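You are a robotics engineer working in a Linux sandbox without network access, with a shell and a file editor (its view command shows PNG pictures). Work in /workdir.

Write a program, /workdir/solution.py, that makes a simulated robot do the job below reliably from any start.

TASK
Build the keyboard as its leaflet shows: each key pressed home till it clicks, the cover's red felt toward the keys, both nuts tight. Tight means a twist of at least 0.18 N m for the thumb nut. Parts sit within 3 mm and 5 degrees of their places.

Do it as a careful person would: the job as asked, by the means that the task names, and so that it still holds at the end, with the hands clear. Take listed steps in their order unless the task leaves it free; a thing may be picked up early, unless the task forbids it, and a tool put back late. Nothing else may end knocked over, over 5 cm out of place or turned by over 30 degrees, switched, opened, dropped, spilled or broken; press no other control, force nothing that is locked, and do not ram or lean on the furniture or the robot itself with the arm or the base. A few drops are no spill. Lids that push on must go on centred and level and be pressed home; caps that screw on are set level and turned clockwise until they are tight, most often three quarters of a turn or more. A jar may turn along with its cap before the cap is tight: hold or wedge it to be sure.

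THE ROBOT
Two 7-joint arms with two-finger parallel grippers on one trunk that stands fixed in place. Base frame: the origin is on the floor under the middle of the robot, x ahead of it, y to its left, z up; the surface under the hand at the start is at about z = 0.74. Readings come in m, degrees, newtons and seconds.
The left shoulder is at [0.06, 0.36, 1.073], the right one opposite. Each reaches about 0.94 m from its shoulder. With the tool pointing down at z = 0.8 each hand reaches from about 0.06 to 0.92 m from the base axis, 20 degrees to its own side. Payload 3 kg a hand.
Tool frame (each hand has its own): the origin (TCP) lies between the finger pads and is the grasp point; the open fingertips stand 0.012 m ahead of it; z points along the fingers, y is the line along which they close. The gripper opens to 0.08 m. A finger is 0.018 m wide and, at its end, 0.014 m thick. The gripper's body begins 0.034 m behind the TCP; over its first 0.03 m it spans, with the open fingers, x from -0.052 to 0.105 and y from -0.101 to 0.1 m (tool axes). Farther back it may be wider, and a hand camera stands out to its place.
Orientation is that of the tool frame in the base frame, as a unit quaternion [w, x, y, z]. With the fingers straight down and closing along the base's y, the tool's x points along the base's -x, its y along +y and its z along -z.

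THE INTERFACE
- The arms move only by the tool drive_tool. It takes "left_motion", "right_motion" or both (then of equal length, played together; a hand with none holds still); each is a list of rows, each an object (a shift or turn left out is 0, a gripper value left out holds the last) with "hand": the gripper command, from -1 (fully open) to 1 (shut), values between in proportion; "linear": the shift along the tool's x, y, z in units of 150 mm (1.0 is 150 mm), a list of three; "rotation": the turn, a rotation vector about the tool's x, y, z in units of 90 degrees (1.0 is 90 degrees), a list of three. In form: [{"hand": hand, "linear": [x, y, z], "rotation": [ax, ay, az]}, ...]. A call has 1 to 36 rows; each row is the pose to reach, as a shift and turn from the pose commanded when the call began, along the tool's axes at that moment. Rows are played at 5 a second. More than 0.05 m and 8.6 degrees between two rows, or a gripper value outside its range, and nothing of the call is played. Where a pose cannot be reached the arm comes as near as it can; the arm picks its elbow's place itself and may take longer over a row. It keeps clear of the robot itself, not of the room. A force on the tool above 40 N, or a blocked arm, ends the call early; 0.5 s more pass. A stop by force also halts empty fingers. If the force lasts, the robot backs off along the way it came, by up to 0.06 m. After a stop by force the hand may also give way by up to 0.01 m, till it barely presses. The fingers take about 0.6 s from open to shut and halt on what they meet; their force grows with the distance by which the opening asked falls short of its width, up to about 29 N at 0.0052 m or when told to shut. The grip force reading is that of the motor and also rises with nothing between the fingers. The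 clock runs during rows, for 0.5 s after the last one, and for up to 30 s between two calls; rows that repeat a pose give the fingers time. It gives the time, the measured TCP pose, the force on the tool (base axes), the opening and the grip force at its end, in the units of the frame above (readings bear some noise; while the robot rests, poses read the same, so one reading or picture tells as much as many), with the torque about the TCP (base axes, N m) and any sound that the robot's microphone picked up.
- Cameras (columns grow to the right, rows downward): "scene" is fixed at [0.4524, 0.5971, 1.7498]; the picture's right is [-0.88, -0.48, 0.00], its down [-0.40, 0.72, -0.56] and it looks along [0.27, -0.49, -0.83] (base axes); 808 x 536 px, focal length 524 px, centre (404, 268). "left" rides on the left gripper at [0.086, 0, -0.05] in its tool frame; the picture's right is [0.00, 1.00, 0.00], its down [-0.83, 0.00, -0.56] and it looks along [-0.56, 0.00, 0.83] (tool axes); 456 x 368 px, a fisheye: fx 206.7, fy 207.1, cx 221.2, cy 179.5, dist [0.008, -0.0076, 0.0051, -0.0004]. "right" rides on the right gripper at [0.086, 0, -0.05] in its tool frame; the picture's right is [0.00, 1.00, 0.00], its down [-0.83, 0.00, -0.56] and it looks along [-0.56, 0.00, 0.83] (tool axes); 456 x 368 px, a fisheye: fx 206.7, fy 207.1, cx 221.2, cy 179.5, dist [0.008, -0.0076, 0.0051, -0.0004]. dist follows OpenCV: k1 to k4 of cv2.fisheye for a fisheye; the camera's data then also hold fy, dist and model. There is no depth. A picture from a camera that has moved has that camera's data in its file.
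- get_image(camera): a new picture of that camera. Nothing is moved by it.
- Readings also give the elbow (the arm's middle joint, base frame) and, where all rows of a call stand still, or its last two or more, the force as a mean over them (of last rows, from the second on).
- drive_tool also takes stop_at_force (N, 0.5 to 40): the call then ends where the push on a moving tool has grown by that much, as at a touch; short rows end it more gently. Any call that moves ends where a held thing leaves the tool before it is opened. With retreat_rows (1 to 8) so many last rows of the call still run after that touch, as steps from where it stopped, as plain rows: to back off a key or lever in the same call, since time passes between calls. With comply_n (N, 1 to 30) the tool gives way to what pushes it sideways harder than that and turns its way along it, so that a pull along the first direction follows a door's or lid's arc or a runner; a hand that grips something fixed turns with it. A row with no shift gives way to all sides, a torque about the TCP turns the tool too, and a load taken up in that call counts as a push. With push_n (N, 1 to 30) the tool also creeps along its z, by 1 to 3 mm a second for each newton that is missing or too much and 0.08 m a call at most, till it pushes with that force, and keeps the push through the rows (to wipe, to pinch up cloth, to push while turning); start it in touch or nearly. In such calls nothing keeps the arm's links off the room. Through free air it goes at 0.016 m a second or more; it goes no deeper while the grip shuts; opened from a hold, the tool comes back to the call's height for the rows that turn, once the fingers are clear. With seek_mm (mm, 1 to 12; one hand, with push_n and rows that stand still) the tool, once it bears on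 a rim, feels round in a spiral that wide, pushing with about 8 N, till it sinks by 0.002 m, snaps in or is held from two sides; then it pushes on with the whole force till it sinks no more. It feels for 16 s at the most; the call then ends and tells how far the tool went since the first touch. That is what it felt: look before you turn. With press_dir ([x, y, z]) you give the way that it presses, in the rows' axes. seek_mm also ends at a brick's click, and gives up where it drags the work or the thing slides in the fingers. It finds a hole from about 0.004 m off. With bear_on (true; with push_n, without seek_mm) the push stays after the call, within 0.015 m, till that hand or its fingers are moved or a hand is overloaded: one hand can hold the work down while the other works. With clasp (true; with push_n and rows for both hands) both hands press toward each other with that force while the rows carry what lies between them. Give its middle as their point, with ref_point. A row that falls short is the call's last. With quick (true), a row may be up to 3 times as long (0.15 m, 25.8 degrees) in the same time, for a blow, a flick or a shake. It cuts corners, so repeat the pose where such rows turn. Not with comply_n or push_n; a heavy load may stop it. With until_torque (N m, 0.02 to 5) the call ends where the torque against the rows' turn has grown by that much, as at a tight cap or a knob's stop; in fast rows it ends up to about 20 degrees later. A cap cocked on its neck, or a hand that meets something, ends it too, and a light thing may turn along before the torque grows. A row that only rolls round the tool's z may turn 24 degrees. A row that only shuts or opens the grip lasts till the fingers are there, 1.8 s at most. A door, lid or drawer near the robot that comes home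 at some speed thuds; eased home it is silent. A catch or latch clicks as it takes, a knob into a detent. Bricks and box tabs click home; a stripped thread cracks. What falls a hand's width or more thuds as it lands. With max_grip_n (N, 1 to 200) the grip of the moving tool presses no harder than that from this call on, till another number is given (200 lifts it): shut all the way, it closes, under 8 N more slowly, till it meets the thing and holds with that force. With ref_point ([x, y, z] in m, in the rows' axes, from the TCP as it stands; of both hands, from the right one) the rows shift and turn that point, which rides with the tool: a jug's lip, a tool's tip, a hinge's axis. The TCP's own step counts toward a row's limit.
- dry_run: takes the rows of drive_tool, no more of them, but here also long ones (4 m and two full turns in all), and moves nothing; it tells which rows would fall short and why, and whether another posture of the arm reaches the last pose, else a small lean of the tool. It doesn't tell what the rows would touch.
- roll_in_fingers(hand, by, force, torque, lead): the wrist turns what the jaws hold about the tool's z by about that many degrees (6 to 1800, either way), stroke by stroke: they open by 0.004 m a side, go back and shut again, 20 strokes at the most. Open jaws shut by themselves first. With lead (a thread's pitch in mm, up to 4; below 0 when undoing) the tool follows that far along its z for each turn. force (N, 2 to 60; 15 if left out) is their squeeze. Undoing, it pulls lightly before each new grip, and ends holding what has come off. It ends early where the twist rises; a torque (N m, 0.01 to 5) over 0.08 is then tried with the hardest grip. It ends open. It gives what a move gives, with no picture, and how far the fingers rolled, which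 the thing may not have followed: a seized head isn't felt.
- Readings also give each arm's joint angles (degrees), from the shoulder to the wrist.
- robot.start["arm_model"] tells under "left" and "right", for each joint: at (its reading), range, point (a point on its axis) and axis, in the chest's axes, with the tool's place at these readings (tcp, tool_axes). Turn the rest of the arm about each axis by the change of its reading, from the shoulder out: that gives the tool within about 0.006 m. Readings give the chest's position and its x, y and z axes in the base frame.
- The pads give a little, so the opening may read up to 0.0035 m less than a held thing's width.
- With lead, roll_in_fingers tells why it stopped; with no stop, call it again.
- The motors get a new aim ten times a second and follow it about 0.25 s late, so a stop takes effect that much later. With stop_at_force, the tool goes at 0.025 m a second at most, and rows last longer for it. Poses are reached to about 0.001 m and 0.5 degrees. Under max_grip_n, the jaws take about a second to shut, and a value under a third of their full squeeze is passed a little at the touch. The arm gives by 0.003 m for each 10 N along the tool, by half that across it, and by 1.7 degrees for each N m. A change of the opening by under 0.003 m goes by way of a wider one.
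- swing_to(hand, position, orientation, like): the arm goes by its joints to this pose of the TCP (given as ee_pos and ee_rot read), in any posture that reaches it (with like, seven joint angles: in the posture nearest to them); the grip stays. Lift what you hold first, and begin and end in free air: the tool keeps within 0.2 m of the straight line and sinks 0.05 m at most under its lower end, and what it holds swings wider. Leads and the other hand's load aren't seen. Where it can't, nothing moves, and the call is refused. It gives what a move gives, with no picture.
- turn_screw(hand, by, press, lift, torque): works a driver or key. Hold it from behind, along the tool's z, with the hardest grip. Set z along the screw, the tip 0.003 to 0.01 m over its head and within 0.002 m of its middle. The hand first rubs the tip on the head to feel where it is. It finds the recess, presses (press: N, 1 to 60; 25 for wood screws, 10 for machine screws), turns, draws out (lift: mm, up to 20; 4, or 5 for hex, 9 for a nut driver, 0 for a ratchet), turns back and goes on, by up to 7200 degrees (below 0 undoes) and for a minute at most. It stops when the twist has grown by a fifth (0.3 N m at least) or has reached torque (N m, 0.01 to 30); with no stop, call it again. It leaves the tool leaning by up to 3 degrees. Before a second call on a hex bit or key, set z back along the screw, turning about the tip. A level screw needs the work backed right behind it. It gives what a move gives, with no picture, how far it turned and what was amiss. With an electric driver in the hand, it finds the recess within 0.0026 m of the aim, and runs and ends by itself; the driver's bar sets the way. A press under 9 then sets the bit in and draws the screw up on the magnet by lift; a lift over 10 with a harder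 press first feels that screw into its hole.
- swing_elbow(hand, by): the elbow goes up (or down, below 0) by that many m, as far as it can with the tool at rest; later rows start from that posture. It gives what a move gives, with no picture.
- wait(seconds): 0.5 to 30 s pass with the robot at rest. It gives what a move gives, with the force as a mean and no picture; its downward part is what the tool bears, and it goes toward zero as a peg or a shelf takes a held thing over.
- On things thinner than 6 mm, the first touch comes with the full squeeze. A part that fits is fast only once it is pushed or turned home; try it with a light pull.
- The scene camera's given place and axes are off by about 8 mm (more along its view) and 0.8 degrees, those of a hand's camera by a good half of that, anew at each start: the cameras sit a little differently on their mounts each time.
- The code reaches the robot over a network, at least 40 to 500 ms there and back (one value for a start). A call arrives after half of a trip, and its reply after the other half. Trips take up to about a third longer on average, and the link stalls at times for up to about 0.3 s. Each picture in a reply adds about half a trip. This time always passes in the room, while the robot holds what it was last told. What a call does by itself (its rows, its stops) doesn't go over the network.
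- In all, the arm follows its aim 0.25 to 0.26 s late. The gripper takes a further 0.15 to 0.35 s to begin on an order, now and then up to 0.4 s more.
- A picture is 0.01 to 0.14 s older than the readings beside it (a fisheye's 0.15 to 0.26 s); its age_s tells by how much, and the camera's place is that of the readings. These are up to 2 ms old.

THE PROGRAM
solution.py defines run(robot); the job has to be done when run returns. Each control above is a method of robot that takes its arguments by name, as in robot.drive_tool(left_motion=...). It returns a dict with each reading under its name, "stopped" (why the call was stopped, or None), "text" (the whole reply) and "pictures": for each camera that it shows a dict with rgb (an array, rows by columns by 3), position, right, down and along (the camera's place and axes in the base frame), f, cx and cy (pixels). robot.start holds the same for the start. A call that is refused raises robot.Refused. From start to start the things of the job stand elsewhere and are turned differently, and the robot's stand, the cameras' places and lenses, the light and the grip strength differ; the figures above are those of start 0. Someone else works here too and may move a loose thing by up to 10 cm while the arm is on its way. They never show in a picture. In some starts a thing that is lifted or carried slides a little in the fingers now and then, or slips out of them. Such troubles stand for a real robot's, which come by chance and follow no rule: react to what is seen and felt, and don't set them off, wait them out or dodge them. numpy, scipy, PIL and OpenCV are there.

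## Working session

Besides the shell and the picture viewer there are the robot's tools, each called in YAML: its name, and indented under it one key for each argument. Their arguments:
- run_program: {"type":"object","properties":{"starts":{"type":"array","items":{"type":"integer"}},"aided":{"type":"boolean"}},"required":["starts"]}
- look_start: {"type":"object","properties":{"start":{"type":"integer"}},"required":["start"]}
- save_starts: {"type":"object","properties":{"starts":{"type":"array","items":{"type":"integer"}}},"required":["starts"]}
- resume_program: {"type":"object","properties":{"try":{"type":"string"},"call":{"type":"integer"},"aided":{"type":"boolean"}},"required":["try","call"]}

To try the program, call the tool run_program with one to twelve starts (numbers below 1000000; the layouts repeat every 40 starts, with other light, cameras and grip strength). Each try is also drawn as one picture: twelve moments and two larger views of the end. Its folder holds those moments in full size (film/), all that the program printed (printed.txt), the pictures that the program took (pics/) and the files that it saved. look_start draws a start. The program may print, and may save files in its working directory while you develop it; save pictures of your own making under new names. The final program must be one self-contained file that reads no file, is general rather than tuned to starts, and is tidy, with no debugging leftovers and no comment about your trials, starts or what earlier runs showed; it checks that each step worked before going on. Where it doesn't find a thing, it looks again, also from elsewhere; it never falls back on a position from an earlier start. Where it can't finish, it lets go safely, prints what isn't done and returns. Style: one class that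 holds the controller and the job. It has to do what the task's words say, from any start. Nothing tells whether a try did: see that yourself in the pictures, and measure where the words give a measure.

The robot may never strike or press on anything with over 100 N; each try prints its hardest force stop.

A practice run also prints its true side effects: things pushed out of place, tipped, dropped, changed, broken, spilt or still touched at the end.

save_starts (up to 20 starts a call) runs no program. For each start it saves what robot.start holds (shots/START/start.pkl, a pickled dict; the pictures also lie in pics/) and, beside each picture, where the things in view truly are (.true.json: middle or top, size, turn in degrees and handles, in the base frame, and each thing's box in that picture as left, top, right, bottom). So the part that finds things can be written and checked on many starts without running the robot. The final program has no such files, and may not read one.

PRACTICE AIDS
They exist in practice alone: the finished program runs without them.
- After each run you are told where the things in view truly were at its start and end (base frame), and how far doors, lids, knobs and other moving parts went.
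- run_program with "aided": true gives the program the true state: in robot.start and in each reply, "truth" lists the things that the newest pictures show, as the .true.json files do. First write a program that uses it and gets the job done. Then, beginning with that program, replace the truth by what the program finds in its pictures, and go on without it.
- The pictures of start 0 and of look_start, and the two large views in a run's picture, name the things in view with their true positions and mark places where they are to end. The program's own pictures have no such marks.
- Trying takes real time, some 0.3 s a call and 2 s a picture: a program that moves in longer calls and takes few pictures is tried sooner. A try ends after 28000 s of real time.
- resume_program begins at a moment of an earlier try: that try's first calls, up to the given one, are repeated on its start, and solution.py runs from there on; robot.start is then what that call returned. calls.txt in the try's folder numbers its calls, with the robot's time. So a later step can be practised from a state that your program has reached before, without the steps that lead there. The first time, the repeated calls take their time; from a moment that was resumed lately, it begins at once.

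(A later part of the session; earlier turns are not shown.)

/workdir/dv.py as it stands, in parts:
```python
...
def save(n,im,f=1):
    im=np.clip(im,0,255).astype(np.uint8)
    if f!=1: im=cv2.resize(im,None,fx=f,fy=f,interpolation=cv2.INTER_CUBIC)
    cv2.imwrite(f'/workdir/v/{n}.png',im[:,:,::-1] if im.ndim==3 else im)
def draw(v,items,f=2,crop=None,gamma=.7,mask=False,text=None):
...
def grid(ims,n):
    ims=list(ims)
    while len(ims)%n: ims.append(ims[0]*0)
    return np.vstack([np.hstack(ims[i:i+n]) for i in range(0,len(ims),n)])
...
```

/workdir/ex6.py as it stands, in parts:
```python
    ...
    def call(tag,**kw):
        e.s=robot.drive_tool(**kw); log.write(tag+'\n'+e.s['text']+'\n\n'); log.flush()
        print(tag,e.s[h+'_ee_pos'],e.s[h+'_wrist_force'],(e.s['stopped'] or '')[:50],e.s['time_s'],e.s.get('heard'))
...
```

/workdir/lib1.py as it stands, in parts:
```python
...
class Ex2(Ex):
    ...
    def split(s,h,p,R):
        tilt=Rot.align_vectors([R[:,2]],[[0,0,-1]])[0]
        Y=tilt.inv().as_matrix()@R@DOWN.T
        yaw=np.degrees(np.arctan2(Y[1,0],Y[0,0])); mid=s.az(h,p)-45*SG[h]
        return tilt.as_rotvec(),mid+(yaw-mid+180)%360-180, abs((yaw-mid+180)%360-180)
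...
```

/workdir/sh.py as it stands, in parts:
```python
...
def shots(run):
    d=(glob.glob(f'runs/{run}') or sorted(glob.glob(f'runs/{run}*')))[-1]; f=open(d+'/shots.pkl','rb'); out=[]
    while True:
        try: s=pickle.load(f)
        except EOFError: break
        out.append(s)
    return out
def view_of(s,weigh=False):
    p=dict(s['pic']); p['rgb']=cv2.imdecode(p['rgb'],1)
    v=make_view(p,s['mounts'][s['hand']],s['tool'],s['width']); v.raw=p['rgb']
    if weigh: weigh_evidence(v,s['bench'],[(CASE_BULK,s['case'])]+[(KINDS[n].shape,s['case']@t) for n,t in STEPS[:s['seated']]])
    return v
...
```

```bash
cd /workdir; sed -n 401,761p src/i_job.py; sed -n '/^def filling/,/^def hole_dark/p' src/f_find.py
```

```text
        self.sight_load()

    def let_go(self, spare, pose, perched=False):
        """Opens the fingers on the held part, which from then on counts as lying at a pose."""
        held, self.held = self.held, None
        part = Record(name=held.name, pose=pose, inside=0.8, inspected=False, perched=perched, rivals={}, views=[])
        self.loose.append(part)
        if perched:
            self.dropped = held.name
        self.open_to(held.hand, held.width + spare)
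        return part

    def set_down(self, goal, posed):
        """Lets the held part down till it stands as posed, from where it is to come to rest at goal."""
        held = self.held
        self.travel(held.hand, shift(30 * MM * Z) @ posed @ inverse(held.pose))
        self.sight_load()
        self.glide(held.hand, shift(12 * MM * Z) @ posed @ inverse(held.pose))
        self.feel(held.hand, -16 * MM * Z, 2, pace=1.2 * MM, slow_for=10 * MM)
        part = self.let_go(10 * MM, goal)
        lift = way_out(self.chart(part), held.hand, self.tool(held.hand), self.width(held.hand), KINDS[part.name].shape, goal)
        self.rise(held.hand, 55 * MM * Z if lift is None else lift)

    def put_aside(self):
        """Sets the held part down on the nearest free spot, whichever way it can."""
        held, scene = self.held, Record(chart=self.chart())
        grip, near = inverse(held.pose), self.tool(held.hand)[:3, 3]
        as_held = spun(np.eye(4), self.tool(held.hand) @ held.pose)
        rests = RESTS[KINDS[held.name].family] + [(rest, 0) for rest in (turn(X, 90), turn(X, -90), turn(X, 180), as_held)]
        for rest, slack in rests:
            goals, tools, costs = set_down_options(scene, held.name, held.hand, rest, slack, [grip], held.width, near)
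            if (rest @ grip)[2, 2] < -0.45 and costs.min(initial=np.inf) < np.inf:
                return self.set_down(goals[costs.argmin()], tools[costs.argmin(), 0] @ held.pose)
        raise Setback(f"no place to set the {held.name} down")

    def nudge(self, part):
        """Pushes a part a little way toward where it can be gripped."""
        push = best_push(Record(chart=self.chart(part)), part.name, part.pose)
        if push is None:
            if part.borne < 0.8 * SURE[KINDS[part.name].family] or part.perched:
                self.lose(part)
            part.inspected = False
            raise Setback(f"no way to get at the {part.name}")
        self.travel(push.hand, shift(push.lift) @ push.tool)
        tool = self.confirm(push.hand, part) @ push.tool
        self.open_to(push.hand, push.opening)
        self.align(push.hand, shift(push.lift) @ tool, 1.2 * MM)
        part.inspected = False
        if not self.feel(push.hand, -push.lift, 4):
            self.align(push.hand, tool, 0.8 * MM)
            self.feel(push.hand, push.stroke, 6, pace=4 * MM)
            self.feel(push.hand, -3 * MM * push.way, 6)
            part.pose = push.outcome if push.length <= LONGEST_PUSH else shift(LONGEST_PUSH * push.way) @ part.pose
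        self.rise(push.hand, push.lift)

    def carry_on(self, part, seat, direct=True):
        """Makes one move with a part; says whether it is now held ready for its seat."""
        move = self.choose_move(part, seat, direct)
        if move is None:
            self.nudge(part)
            return False
        self.pick(part, move)
        if move.goal is not None:
            self.set_down(move.goal, move.release @ inverse(grips_of(part.name).pose[move.index]))
        return move.goal is None

    # ------------------------------------------------------------ putting a part in its place

    def seat_pose(self, seat):
        """The tool's pose with the held part in its seat."""
        held, grip = self.held, inverse(self.held.pose)
        if held.name == "nut":
            spin = seat_options(Record(chart=self.chart()), "nut", self.case @ seat, grip[None], np.array([held.width]))[held.hand][1][0]
            seat = seat @ turn(Z, spin)
        return self.case @ seat @ grip

    def sink(self, hand, target):
        """Lets the tool down gently to a pose, yielding to what guides it, till it is there or stuck."""
        offset = target[:3, 3] - self.tool(hand)[:3, 3]
        for _ in range(5):
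            before = self.tool(hand)[2, 3]
            stopped = self.feel(hand, offset, 3, pace=max(0.7 * MM, -offset[2] / 30), slow_for=1)
            force, left = np.array(self.state[f"{hand}_wrist_force"]) * [1, 1, 0], self.tool(hand)[2, 3] - target[2, 3]
            if not stopped or left < 0.5 * MM or before - self.tool(hand)[2, 3] < 0.4 * MM:
                return
            offset = -left * Z
            if np.linalg.norm(force) > 1.5:
                self.drive(hand, self.rows(hand, [shift(0.7 * MM * unit(force)) @ self.tool(hand)]))

    def lower_in(self, seat):
        """Lowers the held part over its pins or studs, as far as the fingers can go with it.

        Gives how far above its seat it then is.
        """
        held, hand = self.held, self.held.hand
        entry, caught = ENTRY[KINDS[held.name].family]
        hover = shift(max(entry + 9 * MM, 24 * MM) * Z)
        self.travel(hand, hover @ self.seat_pose(seat))
        for step in SEARCH_STEPS:
            for _ in range(2):
                self.sight_seat(self.sight_load())
                part = inverse(self.case) @ self.tool(hand) @ held.pose
                spin = turn(Z, heading(part[:3, 0]) if held.name == "nut" else 0)
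                target = self.case @ shift(step) @ seat @ spin @ inverse(held.pose)
                if np.less(gap(self.tool(hand), hover @ target), (5 * MM, 3)).all():
                    break
                self.glide(hand, hover @ target)
            lift = release_height(self.chart(), target[None], held.width)[0]
            if lift > caught + 0.4 * MM:
                raise Setback(f"the {held.name} sits too deep in the fingers")
            over = shift((entry + 3 * MM) * Z) @ target
            self.align(hand, hover @ target, 1.5 * MM)
            if not self.feel(hand, over[:3, 3] - self.tool(hand)[:3, 3], 3, pace=1.5 * MM, slow_for=8 * MM):
                self.align(hand, over, 0.7 * MM)
                self.sink(hand, shift(lift * Z) @ target)
            if step.any() and held.name in ("nut", "cover") and self.tool(hand)[2, 3] - target[2, 3] > caught:
                self.drive(hand, [{}] * 2, push_n=6, seek_mm=3, press_dir=(-self.tool(hand)[2, :3]).tolist())
            height = self.tool(hand)[2, 3] - target[2, 3]
            if height < max(lift + 0.4 * MM, caught):
                return height
            if abs(height - entry) < 4 * MM and height - entry > 0.8 * MM:
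                held.gripped = shift((entry - height) * self.tool(hand)[2, :3]) @ held.pose
            self.glide(hand, hover @ target)
        raise Setback(f"the {held.name} does not go into its place")

    def press(self, name, seat, force):
        """Presses a part down with the shut fingers; gives how far above its seat it stays."""
        chart, options = self.chart(), []
        top = KINDS[name].shape.corners[:, 2].max()
        places = ((0, -4), (-30, -4), (-38, 0)) if KINDS[name].family == "white" else ((0, 0),)
        for (rank, place), yaw, pitch, hand in itertools.product(enumerate(places), (0, 180, 90, -90), PITCHES[:9], SIDE):
            tip = np.array([9 * np.sign(-pitch), 0, 12.4]) * MM
            tool = (self.case @ seat @ shift([place[0] * MM, place[1] * MM, top]) @ turn(Z, yaw)
                    @ POINTING_DOWN @ turn(Y, pitch) @ shift(-tip))
            distance, degrees = gap(tool, self.tool(hand))
            options.append((arm_strain(hand, tool[None])[0] + abs(pitch) / 16 + 2 * rank + 3 * (yaw % 180 > 0)
                            + distance / 0.15 + degrees / 90, hand, tool))
        for cost, hand, tool in sorted(options, key=lambda option: option[0]):
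            if cost < np.inf and room(chart, (shift(2 * MM * Z) @ tool)[None], 0)[0] > 0.5 * MM:
                self.open_to(hand, 0)
                self.travel(hand, shift(16 * MM * Z) @ tool)
                touched = self.feel(hand, -(19 + 0.4 * force) * MM * Z, force, pace=1.2 * MM, slow_for=12 * MM)
                height = self.tool(hand)[2, 3] - tool[2, 3]
                self.rise(hand, 30 * MM * Z)
                return height if touched else -np.inf
        raise Setback(f"no way to press the {name}")

    def press_home(self, part, seat):
        """Presses a part that lies on its seat, and makes sure that it is all the way down."""
        part.inspected, height = False, self.press(part.name, seat, 7)
        if HOME < height < 4 * MM:
            height = self.press(part.name, seat, 15)
        if abs(height) > HOME:
            part.pose = shift(np.clip(height, 0, 12 * MM) * Z) @ self.case @ seat
            raise Setback(f"the {part.name} is not home")
        if part.name == "no-notch key" and not self.clicked:
            self.press(part.name, seat, 15)
        if part.name == "no-notch key" and not self.clicked:
            part.pose, part.inspected = self.case @ seat @ turn(Z, 180), True
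            raise Setback(f"the {part.name} does not click this way round")
        self.forget(part)

    def latch_keys(self):
        """Presses the keys again, the latest first, while one has not clicked or has popped up again."""
        for name, seat in self.seated[::-1]:
            if self.unlatched and name.endswith("key"):
                self.press(name, seat, 15)
        if self.unlatched:
            print("A key is down but was not heard to click.")
        self.unlatched = 0

    def turning_range(self, hand, axis):
        """How far the tool can go round a stud from where it is: clockwise and back, in degrees."""
        chart, tool, limits = self.chart(), self.tool(hand), []
        for way in (-1, 1):
            spins = way * np.arange(0, 331, 10)
            tools = np.array([shift(axis) @ turn(Z, spin) @ shift(-axis) @ tool for spin in spins])
            good = (arm_strain(hand, tools) < np.inf) & (room(chart, tools, 34 * MM) > 0) & (abs(wrist_roll(hand, tools)) < 125)
            limits.append(spins[max(np.argmin(np.append(good[1:], False)), 0)])
        return limits

    def swing(self, hand, axis, degrees, pace, lead=0.0, **options):
        """Turns the tool about an upright axis, pace degrees a row; says whether it was stopped."""
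        spins = np.linspace(0, degrees, 2 + int(abs(degrees) / pace))[1:]
        poses = [shift(axis + lead * spin / 360 * Z) @ turn(Z, spin) @ shift(-axis) @ self.tool(hand) for spin in spins]
        return self.drive(hand, self.rows(hand, poses + poses[-1:]), **options)

    def screw_down(self, seat, travel):
        """Turns the held nut clockwise, stroke by stroke, till it is tight; it has about travel to go down.

        It is run down with a light grip, and tightened with a firm one till the twist stops three strokes in a row.
        """
        hand, axis = self.held.hand, (self.case @ seat)[:3, 3]
        start, opening = self.tool(hand), self.held.width + 9 * MM
        low, high = self.turning_range(hand, axis)
        high = min(high, max(low + 180, 0))
        low, spin, turned, firm, stops = max(low, high - 180), 0, 0, False, 0
        if high - low < 20:
            self.rise(hand, 30 * MM * Z)
            raise Setback("there is no room to turn the nut with this grip")
        self.open_to(hand, 0, max_grip_n=12)
        while True:
            before = self.tool(hand)
            if firm:
                growth = max(TIGHT - self.state[f"{hand}_moment"][2], 0.1)
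                stopped = self.swing(hand, axis, max(low - spin, -100), 3, until_torque=growth)
            else:
                stopped = self.swing(hand, axis, low - spin, 16, THREAD_PITCH, quick=True, until_torque=0.1)
            stroke = (upright_yaw(before) - upright_yaw(self.tool(hand)) + 10) % 360 - 10
            turned, stops = turned + stroke, stops + 1 if firm and stopped else 0
            firm = stopped or turned > THREAD_TURNS * 360
            if self.held:
                part = self.let_go(9 * MM, self.case @ seat, perched=True)
            else:
                self.open_to(hand, opening)
            if stops == 3 or turned > 2 * THREAD_TURNS * 360:
                self.rise(hand, 30 * MM * Z)
                if stops < 3:
                    raise Setback("the nut does not get tight")
                return part
            self.swing(hand, axis, high - spin + stroke, 22, quick=True)
            spin, sunk = high, min(THREAD_PITCH * turned / 360, travel)
            self.align(hand, shift(axis - sunk * Z) @ turn(Z, spin) @ shift(-axis) @ start, 0.9 * MM)
            self.open_to(hand, 0, max_grip_n=200 if firm else 12)

    def install(self, name, seat):
        """Puts the held part in its place and makes sure that it is home."""
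        hand, height = self.held.hand, self.lower_in(seat)
        if name == "nut":
            part = self.screw_down(seat, height)
        else:
            part = self.let_go(RELEASE, self.case @ seat, perched=True)
            self.rise(hand, 18 * MM * Z)
        self.press_home(part, seat)

    def finish_in_place(self, part, seat):
        """Brings a part home that already lies over its pins or its stud."""
        if part.name == "nut":
            move = self.choose_move(part, seat)
            if move is None or move.goal is not None:
                raise Setback("no way to grip the nut on its stud")
            self.grip(part, move)
            part = self.screw_down(seat, max(part.pose[2, 3] - (self.case @ seat)[2, 3], 0))
        self.press_home(part, seat)

    # ------------------------------------------------------------ the job

    def next_part(self, name):
        """The loose part that is most likely of the named kind, looked at closely."""
        def doubt(part):
            margin = part.score - part.rivals[name].score if name in part.rivals else 0.3 * (part.name != name)
            return (not part.perched, margin * (1 if part.inspected else 0.2) + 0.001 * (part.name != name),
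                    np.linalg.norm(part.pose[:3, 3] - self.case[:3, 3]))

        while True:
            parts = [part for part in self.loose if KINDS[part.name].family == KINDS[name].family]
            if not parts or (self.dropped and self.missing()[KINDS[self.dropped].family] > 0):
                raise Setback(f"a {name} is missing")
            part = min(parts, key=doubt)
            if part.inspected:
                part.name, part.pose = name, part.rivals[name].pose if part.name != name else part.pose
                return part
            self.inspect(part)

    def hemmed_in(self):
        """The parts on the case, and those behind it that could not be fetched once the keys before them are in."""
        found = []
        for part in self.loose:
            if part.perched or carry(inverse(self.case), part.pose[:3, 3])[0] > 0.08:
                index = max(i for i, (name, _) in enumerate(STEPS) if name == part.name)
                scene = Record(chart=self.chart(part, STEPS[:index]), thorough=False)
                if part.perched or not any(good_moves(scene, part.name, part.pose, self.case @ STEPS[index][1])):
                    found.append((part, self.case @ STEPS[index][1]))
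        return found

    def back_off(self, hand):
        """Takes a hand away from what it is close to, and sets a twisted arm straight."""
        chart, ways = self.chart(), (Z, unit(Z - self.case[:3, 0]), unit(0.2 * Z - self.case[:3, 0]))
        tools = np.array([shift(length * MM * way) @ self.tool(hand) for length in (0, 40, 80, 130) for way in ways])
        clear = np.flatnonzero(room(chart, tools, self.width(hand)) > 12 * MM)
        if len(clear) and clear[0]:
            self.glide(hand, tools[clear[0]])
        if abs(self.state[f"{hand}_joint angles"][4]) > 110:
            self.rise(hand, np.array([-0.08, 0, 0.12]))
            self.command(self.robot.swing_to, hand=hand, position=PARKED[hand][:3, 3].tolist(),
                         orientation=[0, 0, 1, 0], like=self.robot.start[f"{hand}_joint angles"])

    def recover(self, setback):
        """Gets back to a state from which the job can go on, with both hands empty."""
        for attempt in range(4):
            print(f"Setback: {setback}")
            try:
                if self.held and attempt < 2:
                    self.put_aside()
                elif self.held:
                    hand = self.held.hand
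                    self.feel(hand, -0.12 * Z, 3)
                    self.let_go(10 * MM, self.tool(hand) @ self.held.pose, perched=True)
                for hand in SIDE:
                    self.back_off(hand)
                return self.look_for_missing(rounds=1)
            except Setback as another:
                setback = another

    def make_room(self):
        """Brings the parts that are hard to get at into the open while the case is still empty."""
        for attempt in range(14):
            parts = self.hemmed_in()
            if not parts:
                return
            part, seat = parts[attempt // 3 % len(parts)]
            try:
                self.inspect(part)
                self.carry_on(part, seat, direct=False)
            except Setback as setback:
                self.recover(setback)

    def lies_over(self, part, seat):
        offset = inverse(self.case @ seat) @ part.pose
        if part.name == "nut":
            return np.linalg.norm(offset[:2, 3]) < 3 * MM and angle(offset[:3, 2], Z) < 10
        return np.less(gap(offset, np.eye(4)), (5 * MM, 3)).all()

    def do_step(self, name, seat):
        self.unlatched, self.clicked, tries_in_place = int(name.endswith("key")), False, 0
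        for _ in range(20):
            try:
                part = self.next_part(name)
                tries_in_place = (tries_in_place + 1) % 3 if self.lies_over(part, seat) else 0
                if tries_in_place:
                    self.finish_in_place(part, seat)
                elif self.carry_on(part, self.case @ seat):
                    self.install(name, seat)
                else:
                    continue
                self.seated.append((name, seat))
                self.dropped = None
                return
            except Setback as setback:
                self.recover(setback)
        raise Setback(f"gave up on the {name}")

    def build(self):
        try:
            self.find_case()
            self.look_for_missing(rounds=3)
            self.make_room()
            for name, seat in STEPS:
                self.do_step(name, seat)
                self.latch_keys()
        except Setback as setback:
            print(f"Stopped: {setback}. Not done: {', '.join(name for name, _ in STEPS[len(self.seated):])}.")
        for hand in SIDE:
            try:
                self.park(hand)
            except Setback as setback:
                print(f"Setback: {setback}")


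def run(robot):
    Builder(robot).build()
def filling(views, kind, pose):
    """How much of a part's outline the views show filled with its shade, and how much of its surroundings."""
    sums = np.full((2, 2), [0, 1e-6])
    for view in views:
        inside = silhouette(view, kind.shape, pose)
        around = ndimage.binary_dilation(inside, iterations=4) & ~ndimage.binary_dilation(inside)
        sums += [((view.evidence[kind.shade] * view.known)[mask].sum(), view.known[mask].sum()) for mask in (inside, around)]
    return sums[:, 0] / sums[:, 1]


def hole_darkness(views, kind, pose):
```

```bash
cd /workdir; cat sh.py dv.py devwrap.py; cat u2.py; ls runs 2>/dev/null | tail -15; ls
```

```text
import pickle,glob,cv2,numpy as np
from dv import *
def shots(run):
    d=(glob.glob(f'runs/{run}') or sorted(glob.glob(f'runs/{run}*')))[-1]; f=open(d+'/shots.pkl','rb'); out=[]
    while True:
        try: s=pickle.load(f)
        except EOFError: break
        out.append(s)
    return out
def view_of(s,weigh=False):
    p=dict(s['pic']); p['rgb']=cv2.imdecode(p['rgb'],1)
    v=make_view(p,s['mounts'][s['hand']],s['tool'],s['width']); v.raw=p['rgb']
    if weigh: weigh_evidence(v,s['bench'],[(CASE_BULK,s['case'])]+[(KINDS[n].shape,s['case']@t) for n,t in STEPS[:s['seated']]])
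    return v
FAM={'white':'white piano key','black':'black piano key','cover':'hinge cover','nut':'thumb nut'}
def held_truth(s):
    h=s['held']; c=(s['tool']@h.gripped)[:3,3]
    return min([t for t in s['truth'] if t['name']==FAM[KINDS[h.name].family]],key=lambda t:np.linalg.norm(t['centre']-c))
def holds(run):
    out=[]
    for s in shots(run):
        if s['held'] and 'sight_load' in s['stack']+['sight_load']:
            if 'pick' in s['stack']: out.append([])
            out[-1].append(s)
    return out
from core import *
import pickle,json,glob,time,sys
np.set_printoptions(precision=2,suppress=True,linewidth=160)
def tool_of(st,h):
    q=st[h+'_ee_rot']; T=shift(st[h+'_ee_pos']); T[:3,:3]=Rotation.from_quat([*q[1:],q[0]]).as_matrix(); return T
def mount_of(d): return shift(d[:3])@turn(np.degrees(d[3:6]))
def mk(s,mount=None):
    h,st,pic=s[:3]; v=make_view(pic,np.eye(4) if mount is None else mount[h],tool_of(st,h),st[h+'_width']); v.hand=h; v.truth=s[3]; v.tag=s[4]; return v
def load(run):
    S=pickle.load(open(f'/workdir/runs/{run}/shots.pkl','rb')); return S
def save(n,im,f=1):
    im=np.clip(im,0,255).astype(np.uint8)
    if f!=1: im=cv2.resize(im,None,fx=f,fy=f,interpolation=cv2.INTER_CUBIC)
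    cv2.imwrite(f'/workdir/v/{n}.png',im[:,:,::-1] if im.ndim==3 else im)
def draw(v,items,f=2,crop=None,gamma=.7,mask=False,text=None):
    im=255*(np.clip(v.rgb,0,255)/255)**gamma
    if mask: im=im*(0.6+0.4*cv2.resize(v.free,im.shape[1::-1]))[...,None]
    im=np.clip(cv2.resize(im,None,fx=f,fy=f,interpolation=cv2.INTER_CUBIC),0,255).astype(np.uint8)
    for k,(shape,pose,*bl) in enumerate(items):
        e=visible_edges(v,shape,pose,*bl)
        for u in project(v,e.points)*f+(f-1)/2: cv2.circle(im,(int(round(u[0])),int(round(u[1]))),1 if f>2 else 0,[(255,0,0),(0,255,255),(255,255,0),(255,0,255)][k%4],-1)
    if crop is not None:
        c,r=crop; u=(project(v,c)*f).astype(int); r=int(r*f); u=np.clip(u,0,np.array(im.shape[1::-1])); im=cv2.copyMakeBorder(im,r,r,r,r,0)[u[1]:u[1]+2*r,u[0]:u[0]+2*r].copy()
    if text: cv2.putText(im,text,(3,14),0,.45,(255,255,0))
    return im
def grid(ims,n):
    ims=list(ims)
    while len(ims)%n: ims.append(ims[0]*0)
    return np.vstack([np.hstack(ims[i:i+n]) for i in range(0,len(ims),n)])
def pv(T): return np.round(np.r_[T[:3,3]*1000,turn_of(T)],2)
def edge_report(shape,pairs,minlen=3):
    """pairs: (view,pose,blockers); least-squares displacement of each straight model edge"""
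    key=lambda p,a:(tuple(np.round(np.abs(a),2)),tuple(np.round((p-a*(p@a))*1000,1)))
    acc={}
    for v,pose,*bl in pairs:
        e=visible_edges(v,shape,pose,*bl)
        if not len(e.points): continue
        off,s=contrast(v,e,2.5); b=s.argmax(1); P=carry(inverse(pose),e.points); A=e.along@pose[:3,:3]; M=e.across@pose[:3,:3]
        for i in range(len(P)):
            if 0<b[i]<len(off)-1: acc.setdefault(key(P[i],A[i]),[]).append((*M[i],off[b[i]]*e.pixel[i],s[i,b[i]]**2/e.pixel[i]**2,e.pixel[i],s[i,b[i]]))
    for k,r in sorted(acc.items()):
        r=np.array(r)
        if len(r)<minlen: continue
        x=np.zeros(3)
        for _ in range(6):
            w=r[:,4]/(1+((r[:,:3]@x-r[:,3])/r[:,5]/.6)**2); H=(r[:,:3].T*w)@r[:,:3]; x=np.linalg.solve(H+np.eye(3)*w.sum()*.01,(r[:,:3].T*w)@r[:,3])
        print(np.array(k[0]),np.array(k[1]),'->',np.round(x*1000,2),len(r),'%.2f'%r[:,6].mean())
D0,_=pickle.load(open('/workdir/cal0.pkl','rb')); M0={h:mount_of(D0[h]) for h in D0}
def tpose(t):
    return shift(t['centre'])@turn(Z,t['yaw']+90)
LAY=pickle.load(open('/workdir/layouts.pkl','rb'))
def calib(S,n,tags=('case','base'),quiet=False):
    V=[mk(s) for s in S if s[4] in tags]; C=shift([*(LAY[n%40][0]-[.0142,.0213]),CASE_Z]); sight=[]
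    for v in V:
        s,T=sight_case(v,C)
        if not quiet: print('  ',v.hand,'%.2f'%s,pv(inverse(C)@T))
        if s>.4: sight.append((v.hand,v.given,inverse(v.pose)@T))
    C,M=solve_mounts(sight,C)
    if not quiet:
        print(n,pv(C),{h:pv(M[h]) for h in M})
        print('   resid',np.array([pv(inverse(C)@g@M[h]@k) for h,g,k in sight]))
    return C,M
def face_report(shape,pairs,keyf=None,sig=1.0,slack=(5,5,5,1,1,1),minw=5,reach=2.5):
    """joint LS of face offsets and per-view poses. pairs: (view,pose,[blockers])"""
    idx={}; rows=[]
    for vi,(v,pose,*bl) in enumerate(pairs):
        e=visible_edges(v,shape,pose,*bl)
        if not len(e.points): continue
        off,s=contrast(v,e,reach); pk=s*(s==ndimage.maximum_filter1d(s,3)); pk[:,[0,-1]]=0; b=(pk*np.exp(-.5*(off/reach)**2)).argmax(1)
        P=carry(inverse(pose),e.points); Mv=e.across@pose[:3,:3]
        src=np.argmin(np.linalg.norm(shape.points[None]-P[:,None],axis=2),1)
        for i in range(len(P)):
            n1,n2=shape.faces[src[i]]
            if n1@n2>.9999: n2=np.cross(n1,shape.along[src[i]]); n2=n2*np.sign(n2@[1,.9,.8]); pr='p'
            else: pr=''
            B=np.linalg.pinv(np.array([n1,n2])); c=Mv[i]@B; ent=[]
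            for n,cc in zip((n1,n2),c):
                k=keyf(P[i],n) if keyf else None
                if k is None: k=pr+str((np.round(n,2)+0).tolist())+' %.1f'%(n@P[i]*1000)
                ent.append((idx.setdefault(k,len(idx)),cc))
            rows.append((vi,ent,np.r_[Mv[i],np.radians(np.cross(P[i],Mv[i]))*1000],e.pixel[i]*1000,off[b[i]],e.weight[i]*pk[i,b[i]]**2))
    K=len(idx); N=K+6*len(pairs); A=np.zeros((len(rows),N)); y=np.array([r[4] for r in rows]); w0=np.array([r[5] for r in rows])
    for j,(vi,ent,J,px,_,_) in enumerate(rows):
        for k,c in ent: A[j,k]+=c/px
        A[j,K+6*vi:K+6*vi+6]=J/px
    Pr=np.diag(np.r_[np.full(K,1/sig**2),np.tile(1/np.array(slack,float)**2,len(pairs))]); x=np.zeros(N)
    for sp in (2,1,.7,.6,.5,.5):
        w=.15*w0/(1+((A@x-y)/sp)**2)**2; H=(A.T*w)@A; x=np.linalg.solve(H+Pr,(A.T*w)@y)
    for k,i in sorted(idx.items()):
        if H[i,i]>minw: print(f'{k}: {x[i]:+.2f} ({H[i,i]:.0f})',end=' | ')
    print('\nmean pose step',x[K:].reshape(-1,6).mean(0))
def ground_of(C):
    B=assembled([(BOARD,C)])
    return lambda p: np.maximum(top_of(B,p.reshape(-1,3)),TABLE_Z).reshape(p.shape[:-1])


# ---- dev wrapper
import pickle as _pk, time as _t, traceback as _tb, os as _os
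np.set_printoptions(precision=1,suppress=True,linewidth=200)
_log=open('log.txt','w'); _shots=open('shots.pkl','wb'); _B=[None]; _stack=[]; _n=[0]; _truth=[None]; _last=[None]
def _pv(T): return np.round(np.r_[T[:3,3]*1000,turn_of(T)],1)
def _tv(h,T): return f"{np.round(T[:3,3]*1000,1)} yaw {upright_yaw(T):.0f} lean {angle(T[:3,2],-Z):.0f}"
def _w(s):
    b=_B[0]; _log.write(f"{b.state['time_s'] if b else 0:7.1f} #{_n[0]} {' '*len(_stack)}{s}\n"); _log.flush()
_FAM={'white piano key':'white','black piano key':'black','hinge cover':'cover','thumb nut':'nut'}
def _match(name,pose):
    c=[t for t in _truth[0] or [] if _FAM.get(t['name'])==KINDS[name].family]
    if not c: return ''
    t=min(c,key=lambda t:np.linalg.norm(t['centre']-pose[:3,3]))
    return f" | d {np.round((pose[:3,3]-t['centre'])*1000,1)} yaw {wrap(heading(pose[:3,0])-t['yaw']-90):.0f} tilt {angle(pose[:3,2],Z):.0f}/{t['tilt']}"
def _s(x):
    if isinstance(x,np.ndarray): return str(_pv(x)) if x.shape==(4,4) else str(np.round(x*1000,1)) if x.size<7 else 'arr'
    if isinstance(x,Record):
        if hasattr(x,'rivals'): return f"<{x.name} {_pv(x.pose)} {'PERCHED ' if x.perched else ''}sc {getattr(x,'score',0):.2f} b {getattr(x,'borne',0):.2f} in {x.inside:.2f} ar {getattr(x,'around',0):.2f} riv {' '.join(k[:2]+'%.2f'%g.score for k,g in x.rivals.items() if k!=x.name)}{_match(x.name,x.pose)}>"
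        if hasattr(x,'twist'): return f"<move {x.hand} {_tv(x.hand,x.tool)} op {x.opening*1000:.0f} tw {x.twist} n {x.carries} cost {x.cost:.1f} -> {_tv(x.hand,x.release)}>"
        if hasattr(x,'stroke'): return f"<push {x.hand} {_tv(x.hand,x.tool)} op {x.opening*1000:.0f} way {heading(x.way):.0f} len {x.length}>"
        return 'rec'
    if isinstance(x,(list,tuple)): return '['+', '.join(_s(y) for y in x[:16])+']'
    if isinstance(x,float): return '%.4f'%x
    return str(x)[:60]
class _Proxy:
    def __init__(s,r): s._r=r; s.start=r.start; s.Refused=r.Refused
    def __getattr__(s,k):
        def f(**a):
            _n[0]+=1; r=getattr(s._r,k)(**a)
            if k=='get_image':
                _truth[0]=r.get('truth'); b=_B[0]; h=a['camera']; p=dict(r['pictures'][h]); p['rgb']=cv2.imencode('.png',p['rgb'])[1]
                strip=lambda q:Record(**{k:v for k,v in vars(q).items() if k not in('views','rivals')})
                _pk.dump(dict(n=_n[0],hand=h,tool=b.tool(h),width=b.width(h),pic=p,truth=_truth[0],stack=list(_stack),mounts=b.mounts,case=b.case,bench=b.bench,held=b.held,seated=len(b.seated),dropped=b.dropped,loose=[strip(q) for q in b.loose]),_shots); _shots.flush(); _w('picture')
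            elif k=='dry_run':
                t=[v for q,v in r.items() if 'short' in q]
                if t: _w('dry: '+t[0][:170])
            else:
                h='left' if 'left_motion' in a else 'right' if 'right_motion' in a else a.get('hand'); b=_B[0]; b.state=r
                if k=='wait':
                    d=max(np.linalg.norm(np.array(r[q+'_ee_pos'])-_last[0][q+'_ee_pos']) for q in SIDE); _last[0]=r
                    if d>.0005 or r.get('heard'): _w(f". wait {d*1000:.1f} {'HEARD '+str(r['heard']) if r.get('heard') else ''}")
                    return r
                _last[0]=r
                _w(f". {h[0]} {len(a.get(h+'_motion',[]))} {[k for k in a if 'motion' not in k]} {_tv(h,b.tool(h))} F {r[h+'_wrist_force']} M {r[h+'_moment'][2]} w {r[h+'_width']*1000:.1f} j5 {r[h+'_joint angles'][4]:.0f} {'HEARD '+str(r['heard']) if r.get('heard') else ''} {'STOP '+r['stopped'][:110] if r['stopped'] else ''}")
            return r
        return f
def _trace(f,name,skip=0,args=True,after=None):
    def g(*a,**k):
        if args: _w(f"{name} {' '.join(_s(x) for x in a[skip:])}")
        _stack.append(name); t=_t.process_time()
        try: r=f(*a,**k)
        except Setback as e:
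            _stack.pop()
            if not getattr(e,'seen',0): e.seen=1; _w(f'SETBACK in {name}: {e}')
            raise
        _stack.pop(); dt=_t.process_time()-t
        if r is not None and _s(r)!='rec' or after: _w(f"{name} = {_s(r)} {after(*a) if after else ''} {'cpu %.0f'%dt if dt>2 else ''}")
        return r
    return g
for _k in 'survey search_case look_for_missing pick set_down put_aside nudge lower_in press screw_down make_room do_step recover'.split(): setattr(Builder,_k,_trace(getattr(Builder,_k),_k,1))
for _k in 'choose_move hemmed_in confirm turning_range'.split(): setattr(Builder,_k,_trace(getattr(Builder,_k),_k,1,False))
Builder.inspect=_trace(Builder.inspect,'inspect',1,True,lambda b,p:_s(p))
Builder.find_case=_trace(Builder.find_case,'find_case',1,True,lambda b:f"{_pv(b.case)} {[_pv(m) for m in b.mounts.values()]}")
Builder.sight_seat=_trace(Builder.sight_seat,'sight_seat',1,False,lambda b,v:str(_pv(inverse(b.bench)@b.case)))
_fh=fit_held
def fit_held(view,name,held,*a):
    r=_fh(view,name,held,*a); _w(f"fit_held {'SLID' if r[1] else ''} {support([view],KINDS[name].shape,view.tool@r[0])[0]:.2f} {_pv(inverse(held)@r[0])}{_match(name,view.tool@r[0])}"); return r
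_se=search
def search(*a):
    r=_se(*a)
    for p in r: _w('found '+_s(p))
    return r
best_push=_trace(best_push,'best_push',1,False); find_perched=_trace(find_perched,'find_perched',1,False)
def run(robot):
    b=Builder(_Proxy(robot)); _last[0]=robot.start; _B[0]=b
    try: DEV(b) if 'DEV' in globals() else b.build()
    except Exception: _w('CRASH '+_tb.format_exc()); print(_tb.format_exc()[-600:])
    import resource; _w(f'END rss {resource.getrusage(0).ru_maxrss//1024} cpu {_t.process_time():.0f} seated {len(b.seated)}')
from sh import *
S={s['n']:s for s in shots(sys.argv[1])}
ims=[]
for n in map(int,sys.argv[2:]):
    s=S[n]; v=view_of(s); h=s['held']; k=KINDS[h.name]
    fam={'white':'white piano key','black':'black piano key','cover':'hinge cover','nut':'thumb nut'}[k.family]
    t=min([t for t in s['truth'] if t['name']==fam],key=lambda t:np.linalg.norm(t['centre']-s['tool'][:3,3]))
    P=fit_held(v,h.name,h.gripped)[0]
    ims.append(draw(v,[(k.shape,v.tool@P)],f=2,gamma=.5,crop=(v.tool[:3,3]+[0,0,-.02],105),text=str(n)))
save('a',grid(ims,3))
013_start3
014_start3
015_start3
015_start5
016_start3
017_start0
017_start1
017_start11
017_start18
017_start2
017_start28
017_start4
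017_start6
017_start8
017_start9
ba1.py
ba2.py
baseviews.pkl
build.sh
cal.pkl
cal0.pkl
cam.py
core.py
devwrap.py
dv.py
ed.py
eng.py
ex1.py
ex2.py
ex3.py
ex4.py
ex5.py
ex6.py
geo1.py
geo2.py
geo3.py
h1.py
h2.py
holds.pkl
layouts.pkl
lg
lib0.py
lib1.py
mk.sh
mock
mock.py
o1.txt
o2.txt
pics
runs
sh.py
shots
solution.py
src
src_bak1
start0
stats.py
stats2.py
t1.py
t10.py
t11.py
t12.py
t13.py
t14.py
t15.py
t16.py
t17.py
t18.py
t19.py
t2.py
t20.py
t21.py
t22.py
t23.py
t24.py
t25.py
t26.py
t27.py
t28.py
t29.py
t3.py
t30.py
t31.py
t32.py
t33.py
t4.py
t5.py
t6.py
t7.py
t8.py
t9.py
t_fing.py
u1.py
u2.py
u3.py
u4.py
u5.py
u6.py
u7.py
u8.py
v
x.py
x1.py
x2.py
x3.py
xl.py
```

```bash
cd /workdir; for r in 0 2 4 9 6 11 28; do echo "== $r"; grep -E "inspect = |SETBACK" runs/017_start$r/log.txt | grep -iE "black|SETBACK" | sed -E 's/ +/ /g; s/inspect = None <black key//; s/riv//; s/SETBACK in/SB/' | cut -c1-150 | awk '{$1="";print}' | head -22; done
```

```text
== 0
 #90 SB inspect: the cover is no longer where it was
 #106 SB inspect: the black key is no longer where it was
 #172 SB inspect: the cover is no longer where it was
 #477 SB lower_in: the left-notch key does not go into its place
 #618 SB lower_in: the both-notch key left the fingers
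 #805 SB inspect: the left-notch key is no longer where it was
 #900 SB lower_in: the right arm fell short
 #900 SB set_down: no free way for the right hand
 #900 SB set_down: no free way for the right hand
 #1001 [ 581.7 -200.3 767. -0. -0. 63. ] sc 0.60 b 0.41 in 0.83 ar 0.17 | d [ 0.7 1.7 -0. ] yaw 0 tilt 0/0> cpu 16
 #1034 [ 726.6 -259.9 766.8 0. -0. 5.1] sc 0.76 b 0.55 in 0.87 ar 0.18 | d [-0.4 1.1 -0.2] yaw 0 tilt 0/0> cpu 3
 #1070 SB lower_in: the black key sits too deep in the fingers
 #1098 [582.7 -74. 767. -0. -0. -86. ] sc 0.53 b 0.42 in 0.85 ar 0.46 | d [ 0.7 1. -0. ] yaw 0 tilt 0/0> cpu 11
 #1125 SB lower_in: the black key sits too deep in the fingers
 #1152 SB inspect: the black key is no longer where it was
 #1166 SB inspect: the black key is no longer where it was
 #1179 SB inspect: the black key is no longer where it was
 #1201 [590.5 -82.2 767. 0. 0. -60.2] sc 0.42 b 0.34 in 0.84 ar 0.54 | d [ -2.5 -0.2 -10. ] yaw -4 tilt 0/20> cpu 7
 #1221 SB lower_in: the black key sits too deep in the fingers
 #1248 [585. -71.6 767. 0. 0. -33.1] sc 0.47 b 0.35 in 0.91 ar 0.52 | d [-1. -0.6 -8. ] yaw -2 tilt 0/13> cpu 7
 #1266 SB lower_in: the black key sits too deep in the fingers
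 #1293 [591.1 -68.4 767.1 0. -0. 60. ] sc 0.59 b 0.47 in 0.80 ar 0.41 | d [1.1 1.6 0.1] yaw 0 tilt 0/0> cpu 9
== 2
 #146 [ 785.3 -508.3 745.9 -0.8 -126.9 126.9] sc 0.70 b 0.44 in 0.95 ar 0.06 | d [-1.7 1.7 -0.1] yaw -180 tilt 90/90> cpu 4
 #161 [ 784.9 -508.3 745.9 -1. -126.8 126.8] sc 0.72 b 0.45 in 0.95 ar 0.05 | d [-2.1 1.7 -0.1] yaw -180 tilt 90/90> cpu 4
 #437 SB lower_in: the both-notch key left the fingers
 #559 SB pick: the hand touched something on its way to the both-notch key
 #576 SB pick: the hand touched something on its way to the both-notch key
 #730 [ 497. -133.6 769.4 8. -33.3 -150.9] sc 0.69 b 0.54 in 0.76 ar 0.27 | d [-4. 4.4 2.4] yaw -0 tilt 25/0> cpu 5
 #758 [ 542.1 -139.9 766.9 -0. -0. -30. ] sc 0.67 b 0.49 in 0.93 ar 0.32 | d [-0.9 2.1 -0.1] yaw 0 tilt 0/0> cpu 4
 #762 SB confirm: the black key has been moved
 #770 [ 542.9 -140.7 766.9 -0. -0. -30. ] sc 0.67 b 0.49 in 0.93 ar 0.34 | d [-0.1 1.3 -0.1] yaw 0 tilt 0/0> cpu 5
 #805 [ 758.7 -278.4 766.9 0. -0. -3.5] sc 0.65 b 0.46 in 0.87 ar 0.24 | d [-1.3 1.6 -0.1] yaw -1 tilt 0/0> cpu 6
 #838 SB lower_in: the black key sits too deep in the fingers
 #867 [539.3 -62.9 767. -0. -0. -0.3] sc 0.55 b 0.39 in 0.89 ar 0.36 | d [ 0.3 -1.9 -7. ] yaw -1 tilt 0/11> cpu 16
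 #874 SB pick: the hand touched something on its way to the black key
 #894 [542.9 -62.8 767. 0. 0. 179.1] sc 0.65 b 0.49 in 0.90 ar 0.36 | d [ 3.9 -1.8 -7. ] yaw 178 tilt 0/11> cpu 18
 #915 SB lower_in: the black key sits too deep in the fingers
 #921 SB set_down: the right arm was stopped on its way
 #925 SB set_down: the right arm was stopped on its way
 #949 [ 612.4 -2.4 812. -13.2 103.4 -133.5] PERCHED sc 0.50 b 0.46 in 0.29 ar 0.14 | d [-30.6 -31.4 31. ] yaw 179 tilt 76/0> cpu 29
 #959 SB pick: the fingers did not get the black key squarely
 #978 [649. -1.1 781. -76.9 -10. 11.5] PERCHED sc 0.72 b 0.72 in 0.00 ar 0.00 | d [ 6. -30.1 -0. ] yaw -1 tilt 77/0> cpu 25
 #986 SB pick: the hand touched something on its way to the black key
 #1004 [ 649.4 -2.9 780.9 15.3 -121.3 -119.5] PERCHED sc 0.68 b 0.68 in 0.00 ar 0.00 | d [ 6.4 -31.9 -0.1] yaw 179 tilt 91/0> cpu 21
== 4
 #91 [ 782.9 -425.2 746. -29.7 110.4 -110.2] sc 0.77 b 0.54 in 0.79 ar 0.01 | d [-0.1 0.8 0. ] yaw 179 tilt 90/90> cpu 3
 #112 [ 777.3 -410. 745.8 89.9 5.8 5.8] sc 0.65 b 0.46 in 0.75 ar 0.11 | d [-0.7 -0. -0.2] yaw -2 tilt 90/90> cpu 3
 #251 SB pick: the right-notch key left the fingers
 #253 SB look_for_missing: the left arm was stopped on its way
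 #289 SB inspect: the right-notch key is no longer where it was
 #642 [547.6 -85.8 766.8 -0. 0. -64.1] sc 0.77 b 0.53 in 0.91 ar 0.10 | d [-0.4 0.2 -0.2] yaw -0 tilt 0/0> cpu 3
 #708 SB lower_in: the black key does not go into its place
 #734 SB inspect: the black key is no longer where it was
 #746 SB inspect: the black key is no longer where it was
 #769 SB inspect: the black key is no longer where it was
 #782 SB inspect: the black key is no longer where it was
 #803 SB inspect: the black key is no longer where it was
 #826 SB inspect: the black key is no longer where it was
 #839 SB inspect: the black key is no longer where it was
 #862 SB inspect: the black key is no longer where it was
 #875 SB inspect: the black key is no longer where it was
 #888 SB inspect: the black key is no longer where it was
 #910 [561.1 -28.4 767. 0. -0. 31.2] sc 0.48 b 0.32 in 0.89 ar 0.34 | d [ 0.1 -0.4 -7. ] yaw -180 tilt 0/12> cpu 9
 #979 SB lower_in: the black key does not go into its place
 #998 [ 542.9 -39.3 766.9 -0. -0. -148.2] sc 0.73 b 0.56 in 0.81 ar 0.22 | d [-1.1 0.7 -0.1] yaw -0 tilt 0/0> cpu 3
 #1033 [ 494.7 -246.4 766.4 3.9 -20. -34.3] sc 0.70 b 0.46 in 0.93 ar 0.16 | d [-1.3 0.6 0.4] yaw -4 tilt 20/20> cpu 7
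 #1053 SB lower_in: the black key sits too deep in the fingers
== 9
 #267 SB inspect: the right-notch key is no longer where it was
 #285 SB inspect: the no-notch key is no longer where it was
 #856 [ 742.5 -108.5 767. 0. -0.1 158.9] sc 0.84 b 0.61 in 0.89 ar 0.12 | d [ 0.5 0.5 -0. ] yaw -0 tilt 0/0> cpu 3
 #892 [ 832.4 -104.6 767. 0. 0. 105.7] sc 0.66 b 0.47 in 0.82 ar 0.19 | d [ 1.4 0.4 -0. ] yaw 1 tilt 0/0> cpu 7
 #920 [ 524. -138.5 766.8 -0. 0. -98.6] sc 0.71 b 0.50 in 0.95 ar 0.25 | d [ 1. 0.5 -0.2] yaw 1 tilt 0/0> cpu 4
 #944 SB inspect: no pose to look from
 #944 SB inspect: no pose to look from
 #944 SB inspect: no pose to look from
 #944 SB inspect: no pose to look from
 #944 SB inspect: no pose to look from
 #944 SB inspect: no pose to look from
 #944 SB inspect: no pose to look from
 #944 SB inspect: no pose to look from
 #944 SB inspect: no pose to look from
 #944 SB inspect: no pose to look from
 #944 SB inspect: no pose to look from
 #944 SB inspect: no pose to look from
 #944 SB inspect: no pose to look from
 #944 SB inspect: no pose to look from
 #944 SB inspect: no pose to look from
 #944 SB inspect: no pose to look from
 #944 SB inspect: no pose to look from
== 6
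 #89 [827.1 72.5 766.9 0. -0. -96.8] sc 0.74 b 0.54 in 0.87 ar 0.18 | d [ 0.1 0.5 -0.1] yaw 0 tilt 0/0> cpu 3
 #121 [825.8 17.5 767. -0. 0. -93.4] sc 0.67 b 0.54 in 0.76 ar 0.32 | d [ 0.8 -0.5 -0. ] yaw -0 tilt 0/0> cpu 10
 #151 [820.3 -37.1 767. -0. 0. -94.1] sc 0.54 b 0.44 in 0.62 ar 0.29 | d [-1.7 0.9 -0. ] yaw -0 tilt 0/0> cpu 12
 #193 SB pick: the fingers did not get the right-notch key squarely
 #301 SB lower_in: the both-notch key sits too deep in the fingers
 #744 [542. -42.1 766.9 -0. -0. 60.8] sc 0.65 b 0.43 in 0.86 ar 0.13 | d [-1. -0.1 -0.1] yaw 1 tilt 0/0> cpu 4
 #789 [ 783.6 -120.5 767.1 -0. 0. -83.3] sc 0.67 b 0.46 in 0.91 ar 0.23 | d [-1.4 0.5 0.1] yaw 1 tilt 0/0> cpu 3
 #821 [ 648. -201.1 766.9 0. -0.1 177. ] sc 0.72 b 0.52 in 0.82 ar 0.16 | d [-1. 0.9 -0.1] yaw -0 tilt 0/0> cpu 4
 #856 [ 619.1 -263. 766.9 0. 0. -0.2] sc 0.76 b 0.54 in 0.88 ar 0.16 | d [-0.9 1. -0.1] yaw -0 tilt 0/0> cpu 3
 #890 [ 706.3 -310.1 767.1 0.1 -0. 178.9] sc 0.84 b 0.62 in 0.92 ar 0.17 | d [-0.7 -0.1 0.1] yaw -0 tilt 0/0> cpu 2
 #961 [ 592.2 -339.9 767. -0. -0. 6. ] sc 0.86 b 0.64 in 0.94 ar 0.19 | d [-0.8 0.1 0. ] yaw 0 tilt 0/0> cpu 2
== 11
 #585 SB inspect: the both-notch key is no longer where it was
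 #703 SB lower_in: the no-notch key left the fingers
 #750 SB inspect: the no-notch key is no longer where it was
 #877 [801.6 45.4 767. 0. -0. 127.5] sc 0.62 b 0.48 in 0.66 ar 0.20 | d [ 0.6 0.4 -0. ] yaw -0 tilt 0/0> cpu 3
 #917 [540.5 58.9 767. -0. 0. 30. ] sc 0.80 b 0.61 in 0.76 ar 0.16 | d [-0.5 0.9 -0. ] yaw -0 tilt 0/0> cpu 8
 #985 [538. -47.5 767. 0. -0. 108.9] sc 0.65 b 0.50 in 0.83 ar 0.33 | d [-1. 0.5 -0. ] yaw -0 tilt 0/0> cpu 8
 #1022 [ 541.4 -107.7 766.7 0. -0. -4. ] sc 0.77 b 0.55 in 0.89 ar 0.18 | d [-0.6 1.3 -0.3] yaw -0 tilt 0/0>
 #1072 [592.2 181.6 758. 69.3 -69.3 -69.3] sc 0.42 b 0.37 in 0.19 ar 0.03 | d [-88.8 32.6 -23. ] yaw -90 tilt 90/0> cpu 21
 #1072 SB nudge: no way to get at the black key
 #1088 [591.6 180.2 757.9 69.3 -69.2 -69.2] sc 0.39 b 0.34 in 0.20 ar 0.03 | d [-89.4 31.2 -23.1] yaw -90 tilt 90/0> cpu 23
 #1088 SB nudge: no way to get at the black key
 #1104 [ 636.3 189.4 802.6 -0.1 -4.7 -179.8] PERCHED sc 0.33 b 0.33 in 0.00 ar 0.00 | d [-44.7 40.4 21.6] yaw -180 tilt 3/0> cpu 18
 #1114 SB pick: the fingers did not get the black key squarely
 #1131 [ 644.5 183. 799.2 -0.2 -110.3 -141. ] PERCHED sc 0.40 b 0.40 in 0.00 ar 0.01 | d [-36.5 34. 18.2] yaw -179 tilt 76/0> cpu 18
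 #1135 SB confirm: the black key has been moved
 #1151 [651.3 185.9 799.2 91.3 0.5 0.9] PERCHED sc 0.35 b 0.35 in 0.00 ar 0.00 | d [-29.7 36.9 18.2] yaw 1 tilt 91/0> cpu 20
 #1158 SB pick: the hand touched something on its way to the black key
 #1174 [ 668.2 173.5 798.6 1.3 -44.8 -173.9] PERCHED sc 0.40 b 0.40 in 0.00 ar 0.00 | d [-12.8 24.5 17.6] yaw -179 tilt 29/0> cpu 21
 #1186 SB pick: the fingers did not get the black key squarely
 #1203 [656.3 184.7 798.5 93.6 -0.3 1.2] PERCHED sc 0.37 b 0.37 in 0.00 ar 0.00 | d [-24.7 35.7 17.5] yaw 1 tilt 94/0> cpu 24
 #1211 SB pick: the hand touched something on its way to the black key
 #1227 SB inspect: the black key is no longer where it was
== 28
 #89 [ 613.8 356.1 747.6 -100.2 0. -0.3] sc 0.62 b 0.57 in 0.23 ar 0.06 | d [ 30.8 536.1 -19.4] yaw -136 tilt 100/0>
 #98 SB inspect: the nut is no longer where it was
 #156 SB inspect: the nut is no longer where it was
 #610 SB inspect: a black key has been moved
 #624 SB inspect: the black key is no longer where it was
 #640 SB inspect: the black key is no longer where it was
 #856 [ 583.6 -180. 767.1 0.1 -0. 134.6] sc 0.85 b 0.60 in 0.91 ar 0.08 | d [ 0.6 -0. 0.1] yaw -1 tilt 0/0>
 #913 SB lower_in: the black key does not go into its place
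 #931 [589.1 -69. 767. -0. -0. 149.3] sc 0.78 b 0.55 in 0.89 ar 0.12 | d [ 1.1 -0. -0. ] yaw -1 tilt 0/0> cpu 4
 #986 [ 810.7 -274.7 767. 0.1 0. 1.7] sc 0.63 b 0.47 in 0.82 ar 0.28 | d [ 0.7 0.3 -0. ] yaw -0 tilt 0/0> cpu 5
 #1041 [ 785.1 -322.5 766.8 -0.1 0.1 -27.1] sc 0.73 b 0.52 in 0.90 ar 0.17 | d [ 1.1 1.5 -0.2] yaw -0 tilt 0/0> cpu 3
 #1076 [ 629.3 -457.5 762.9 11.1 7. -61.6] sc 0.81 b 0.55 in 0.97 ar 0.10 | d [ 0.3 0.5 -0.1] yaw 2 tilt 13/13> cpu 6
 #1095 SB lower_in: the black key sits too deep in the fingers
 #1114 [589.8 -72.8 767. 0. 0. -0.2] sc 0.82 b 0.60 in 0.92 ar 0.19 | d [ 0.8 0.2 -0. ] yaw -1 tilt 0/0> cpu 3
 #1149 [ 823.2 -493.4 754.9 -0. -0. 91.1] sc 0.72 b 0.43 in 0.95 ar 0.01 | d [ 1.2 0.6 -0.1] yaw -1 tilt 0/0> cpu 3
 #1185 [ 709.4 -489.8 754.9 0. 0. 150.2] sc 0.68 b 0.40 in 0.95 ar 0.00 | d [ 1.4 1.2 -0.1] yaw -1 tilt 0/0> cpu 7
 #1204 SB lower_in: the black key sits too deep in the fingers
 #1222 [ 588.9 -152.4 767. 0. -0. -1.2] sc 0.67 b 0.49 in 0.86 ar 0.26 | d [-0.1 -0.4 -0. ] yaw -1 tilt 0/0> cpu 5
 #1236 SB lower_in: the black key sits too deep in the fingers
 #1254 [ 589.9 -150.7 766.9 -0. -0. 0.3] sc 0.64 b 0.45 in 0.88 ar 0.25 | d [ 0.9 1.3 -0.1] yaw -1 tilt 0/0> cpu 4
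 #1506 SB inspect: the nut is no longer where it was
 #1526 SB inspect: the nut is no longer where it was
```

```bash
cd /workdir; export OMP_NUM_THREADS=1; cat > u9.py <<'E'
from sh import *
# u9.py run#call[:x,y,z] ... crop around truth of black nearest to point
ims=[];cache={}
for a in sys.argv[1:]:
    r,rest=a.split('#'); n,p=rest.split(':'); p=np.array([*map(float,p.split(','))])/1000
    if r not in cache: cache[r]=shots(r)
    s=max([s for s in cache[r] if s['n']<=int(n)],key=lambda s:s['n']); v=view_of(s)
    t=min(s['truth'],key=lambda t:np.linalg.norm(t['centre'][:2]-p[:2]))
    print(a,s['n'],{k:x for k,x in t.items() if k in('name','centre','yaw','tilt','size')})
    ims.append(draw(v,[],f=3,gamma=.55,crop=(np.array(t['centre']),65),text=f"{r[-2:]}#{s['n']}"))
save('a',grid(ims,3))
E
python u9.py 017_start4#910:561,-28 017_start4#904:561,-28 017_start0#1201:590,-82 017_start2#867:539,-63 017_start2#863:539,-63 017_start4#746:561,-28
```

```text
017_start4#910:561,-28 910 {'name': 'black piano key', 'centre': [0.561, -0.028, 0.774], 'size': [0.012, 0.077, 0.03], 'yaw': 121.0, 'tilt': 12}
017_start4#904:561,-28 901 {'name': 'black piano key', 'centre': [0.561, -0.028, 0.774], 'size': [0.012, 0.077, 0.03], 'yaw': 121.0, 'tilt': 12}
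017_start0#1201:590,-82 1201 {'name': 'black piano key', 'centre': [0.593, -0.082, 0.777], 'size': [0.012, 0.077, 0.03], 'yaw': -146.0, 'tilt': 20}
017_start2#867:539,-63 867 {'name': 'black piano key', 'centre': [0.539, -0.061, 0.774], 'size': [0.012, 0.077, 0.03], 'yaw': -89.0, 'tilt': 11}
017_start2#863:539,-63 861 {'name': 'black piano key', 'centre': [0.539, -0.061, 0.774], 'size': [0.012, 0.077, 0.03], 'yaw': -89.0, 'tilt': 11}
017_start4#746:561,-28 746 {'name': 'black piano key', 'centre': [0.561, -0.028, 0.774], 'size': [0.012, 0.077, 0.03], 'yaw': 121.0, 'tilt': 12}
```

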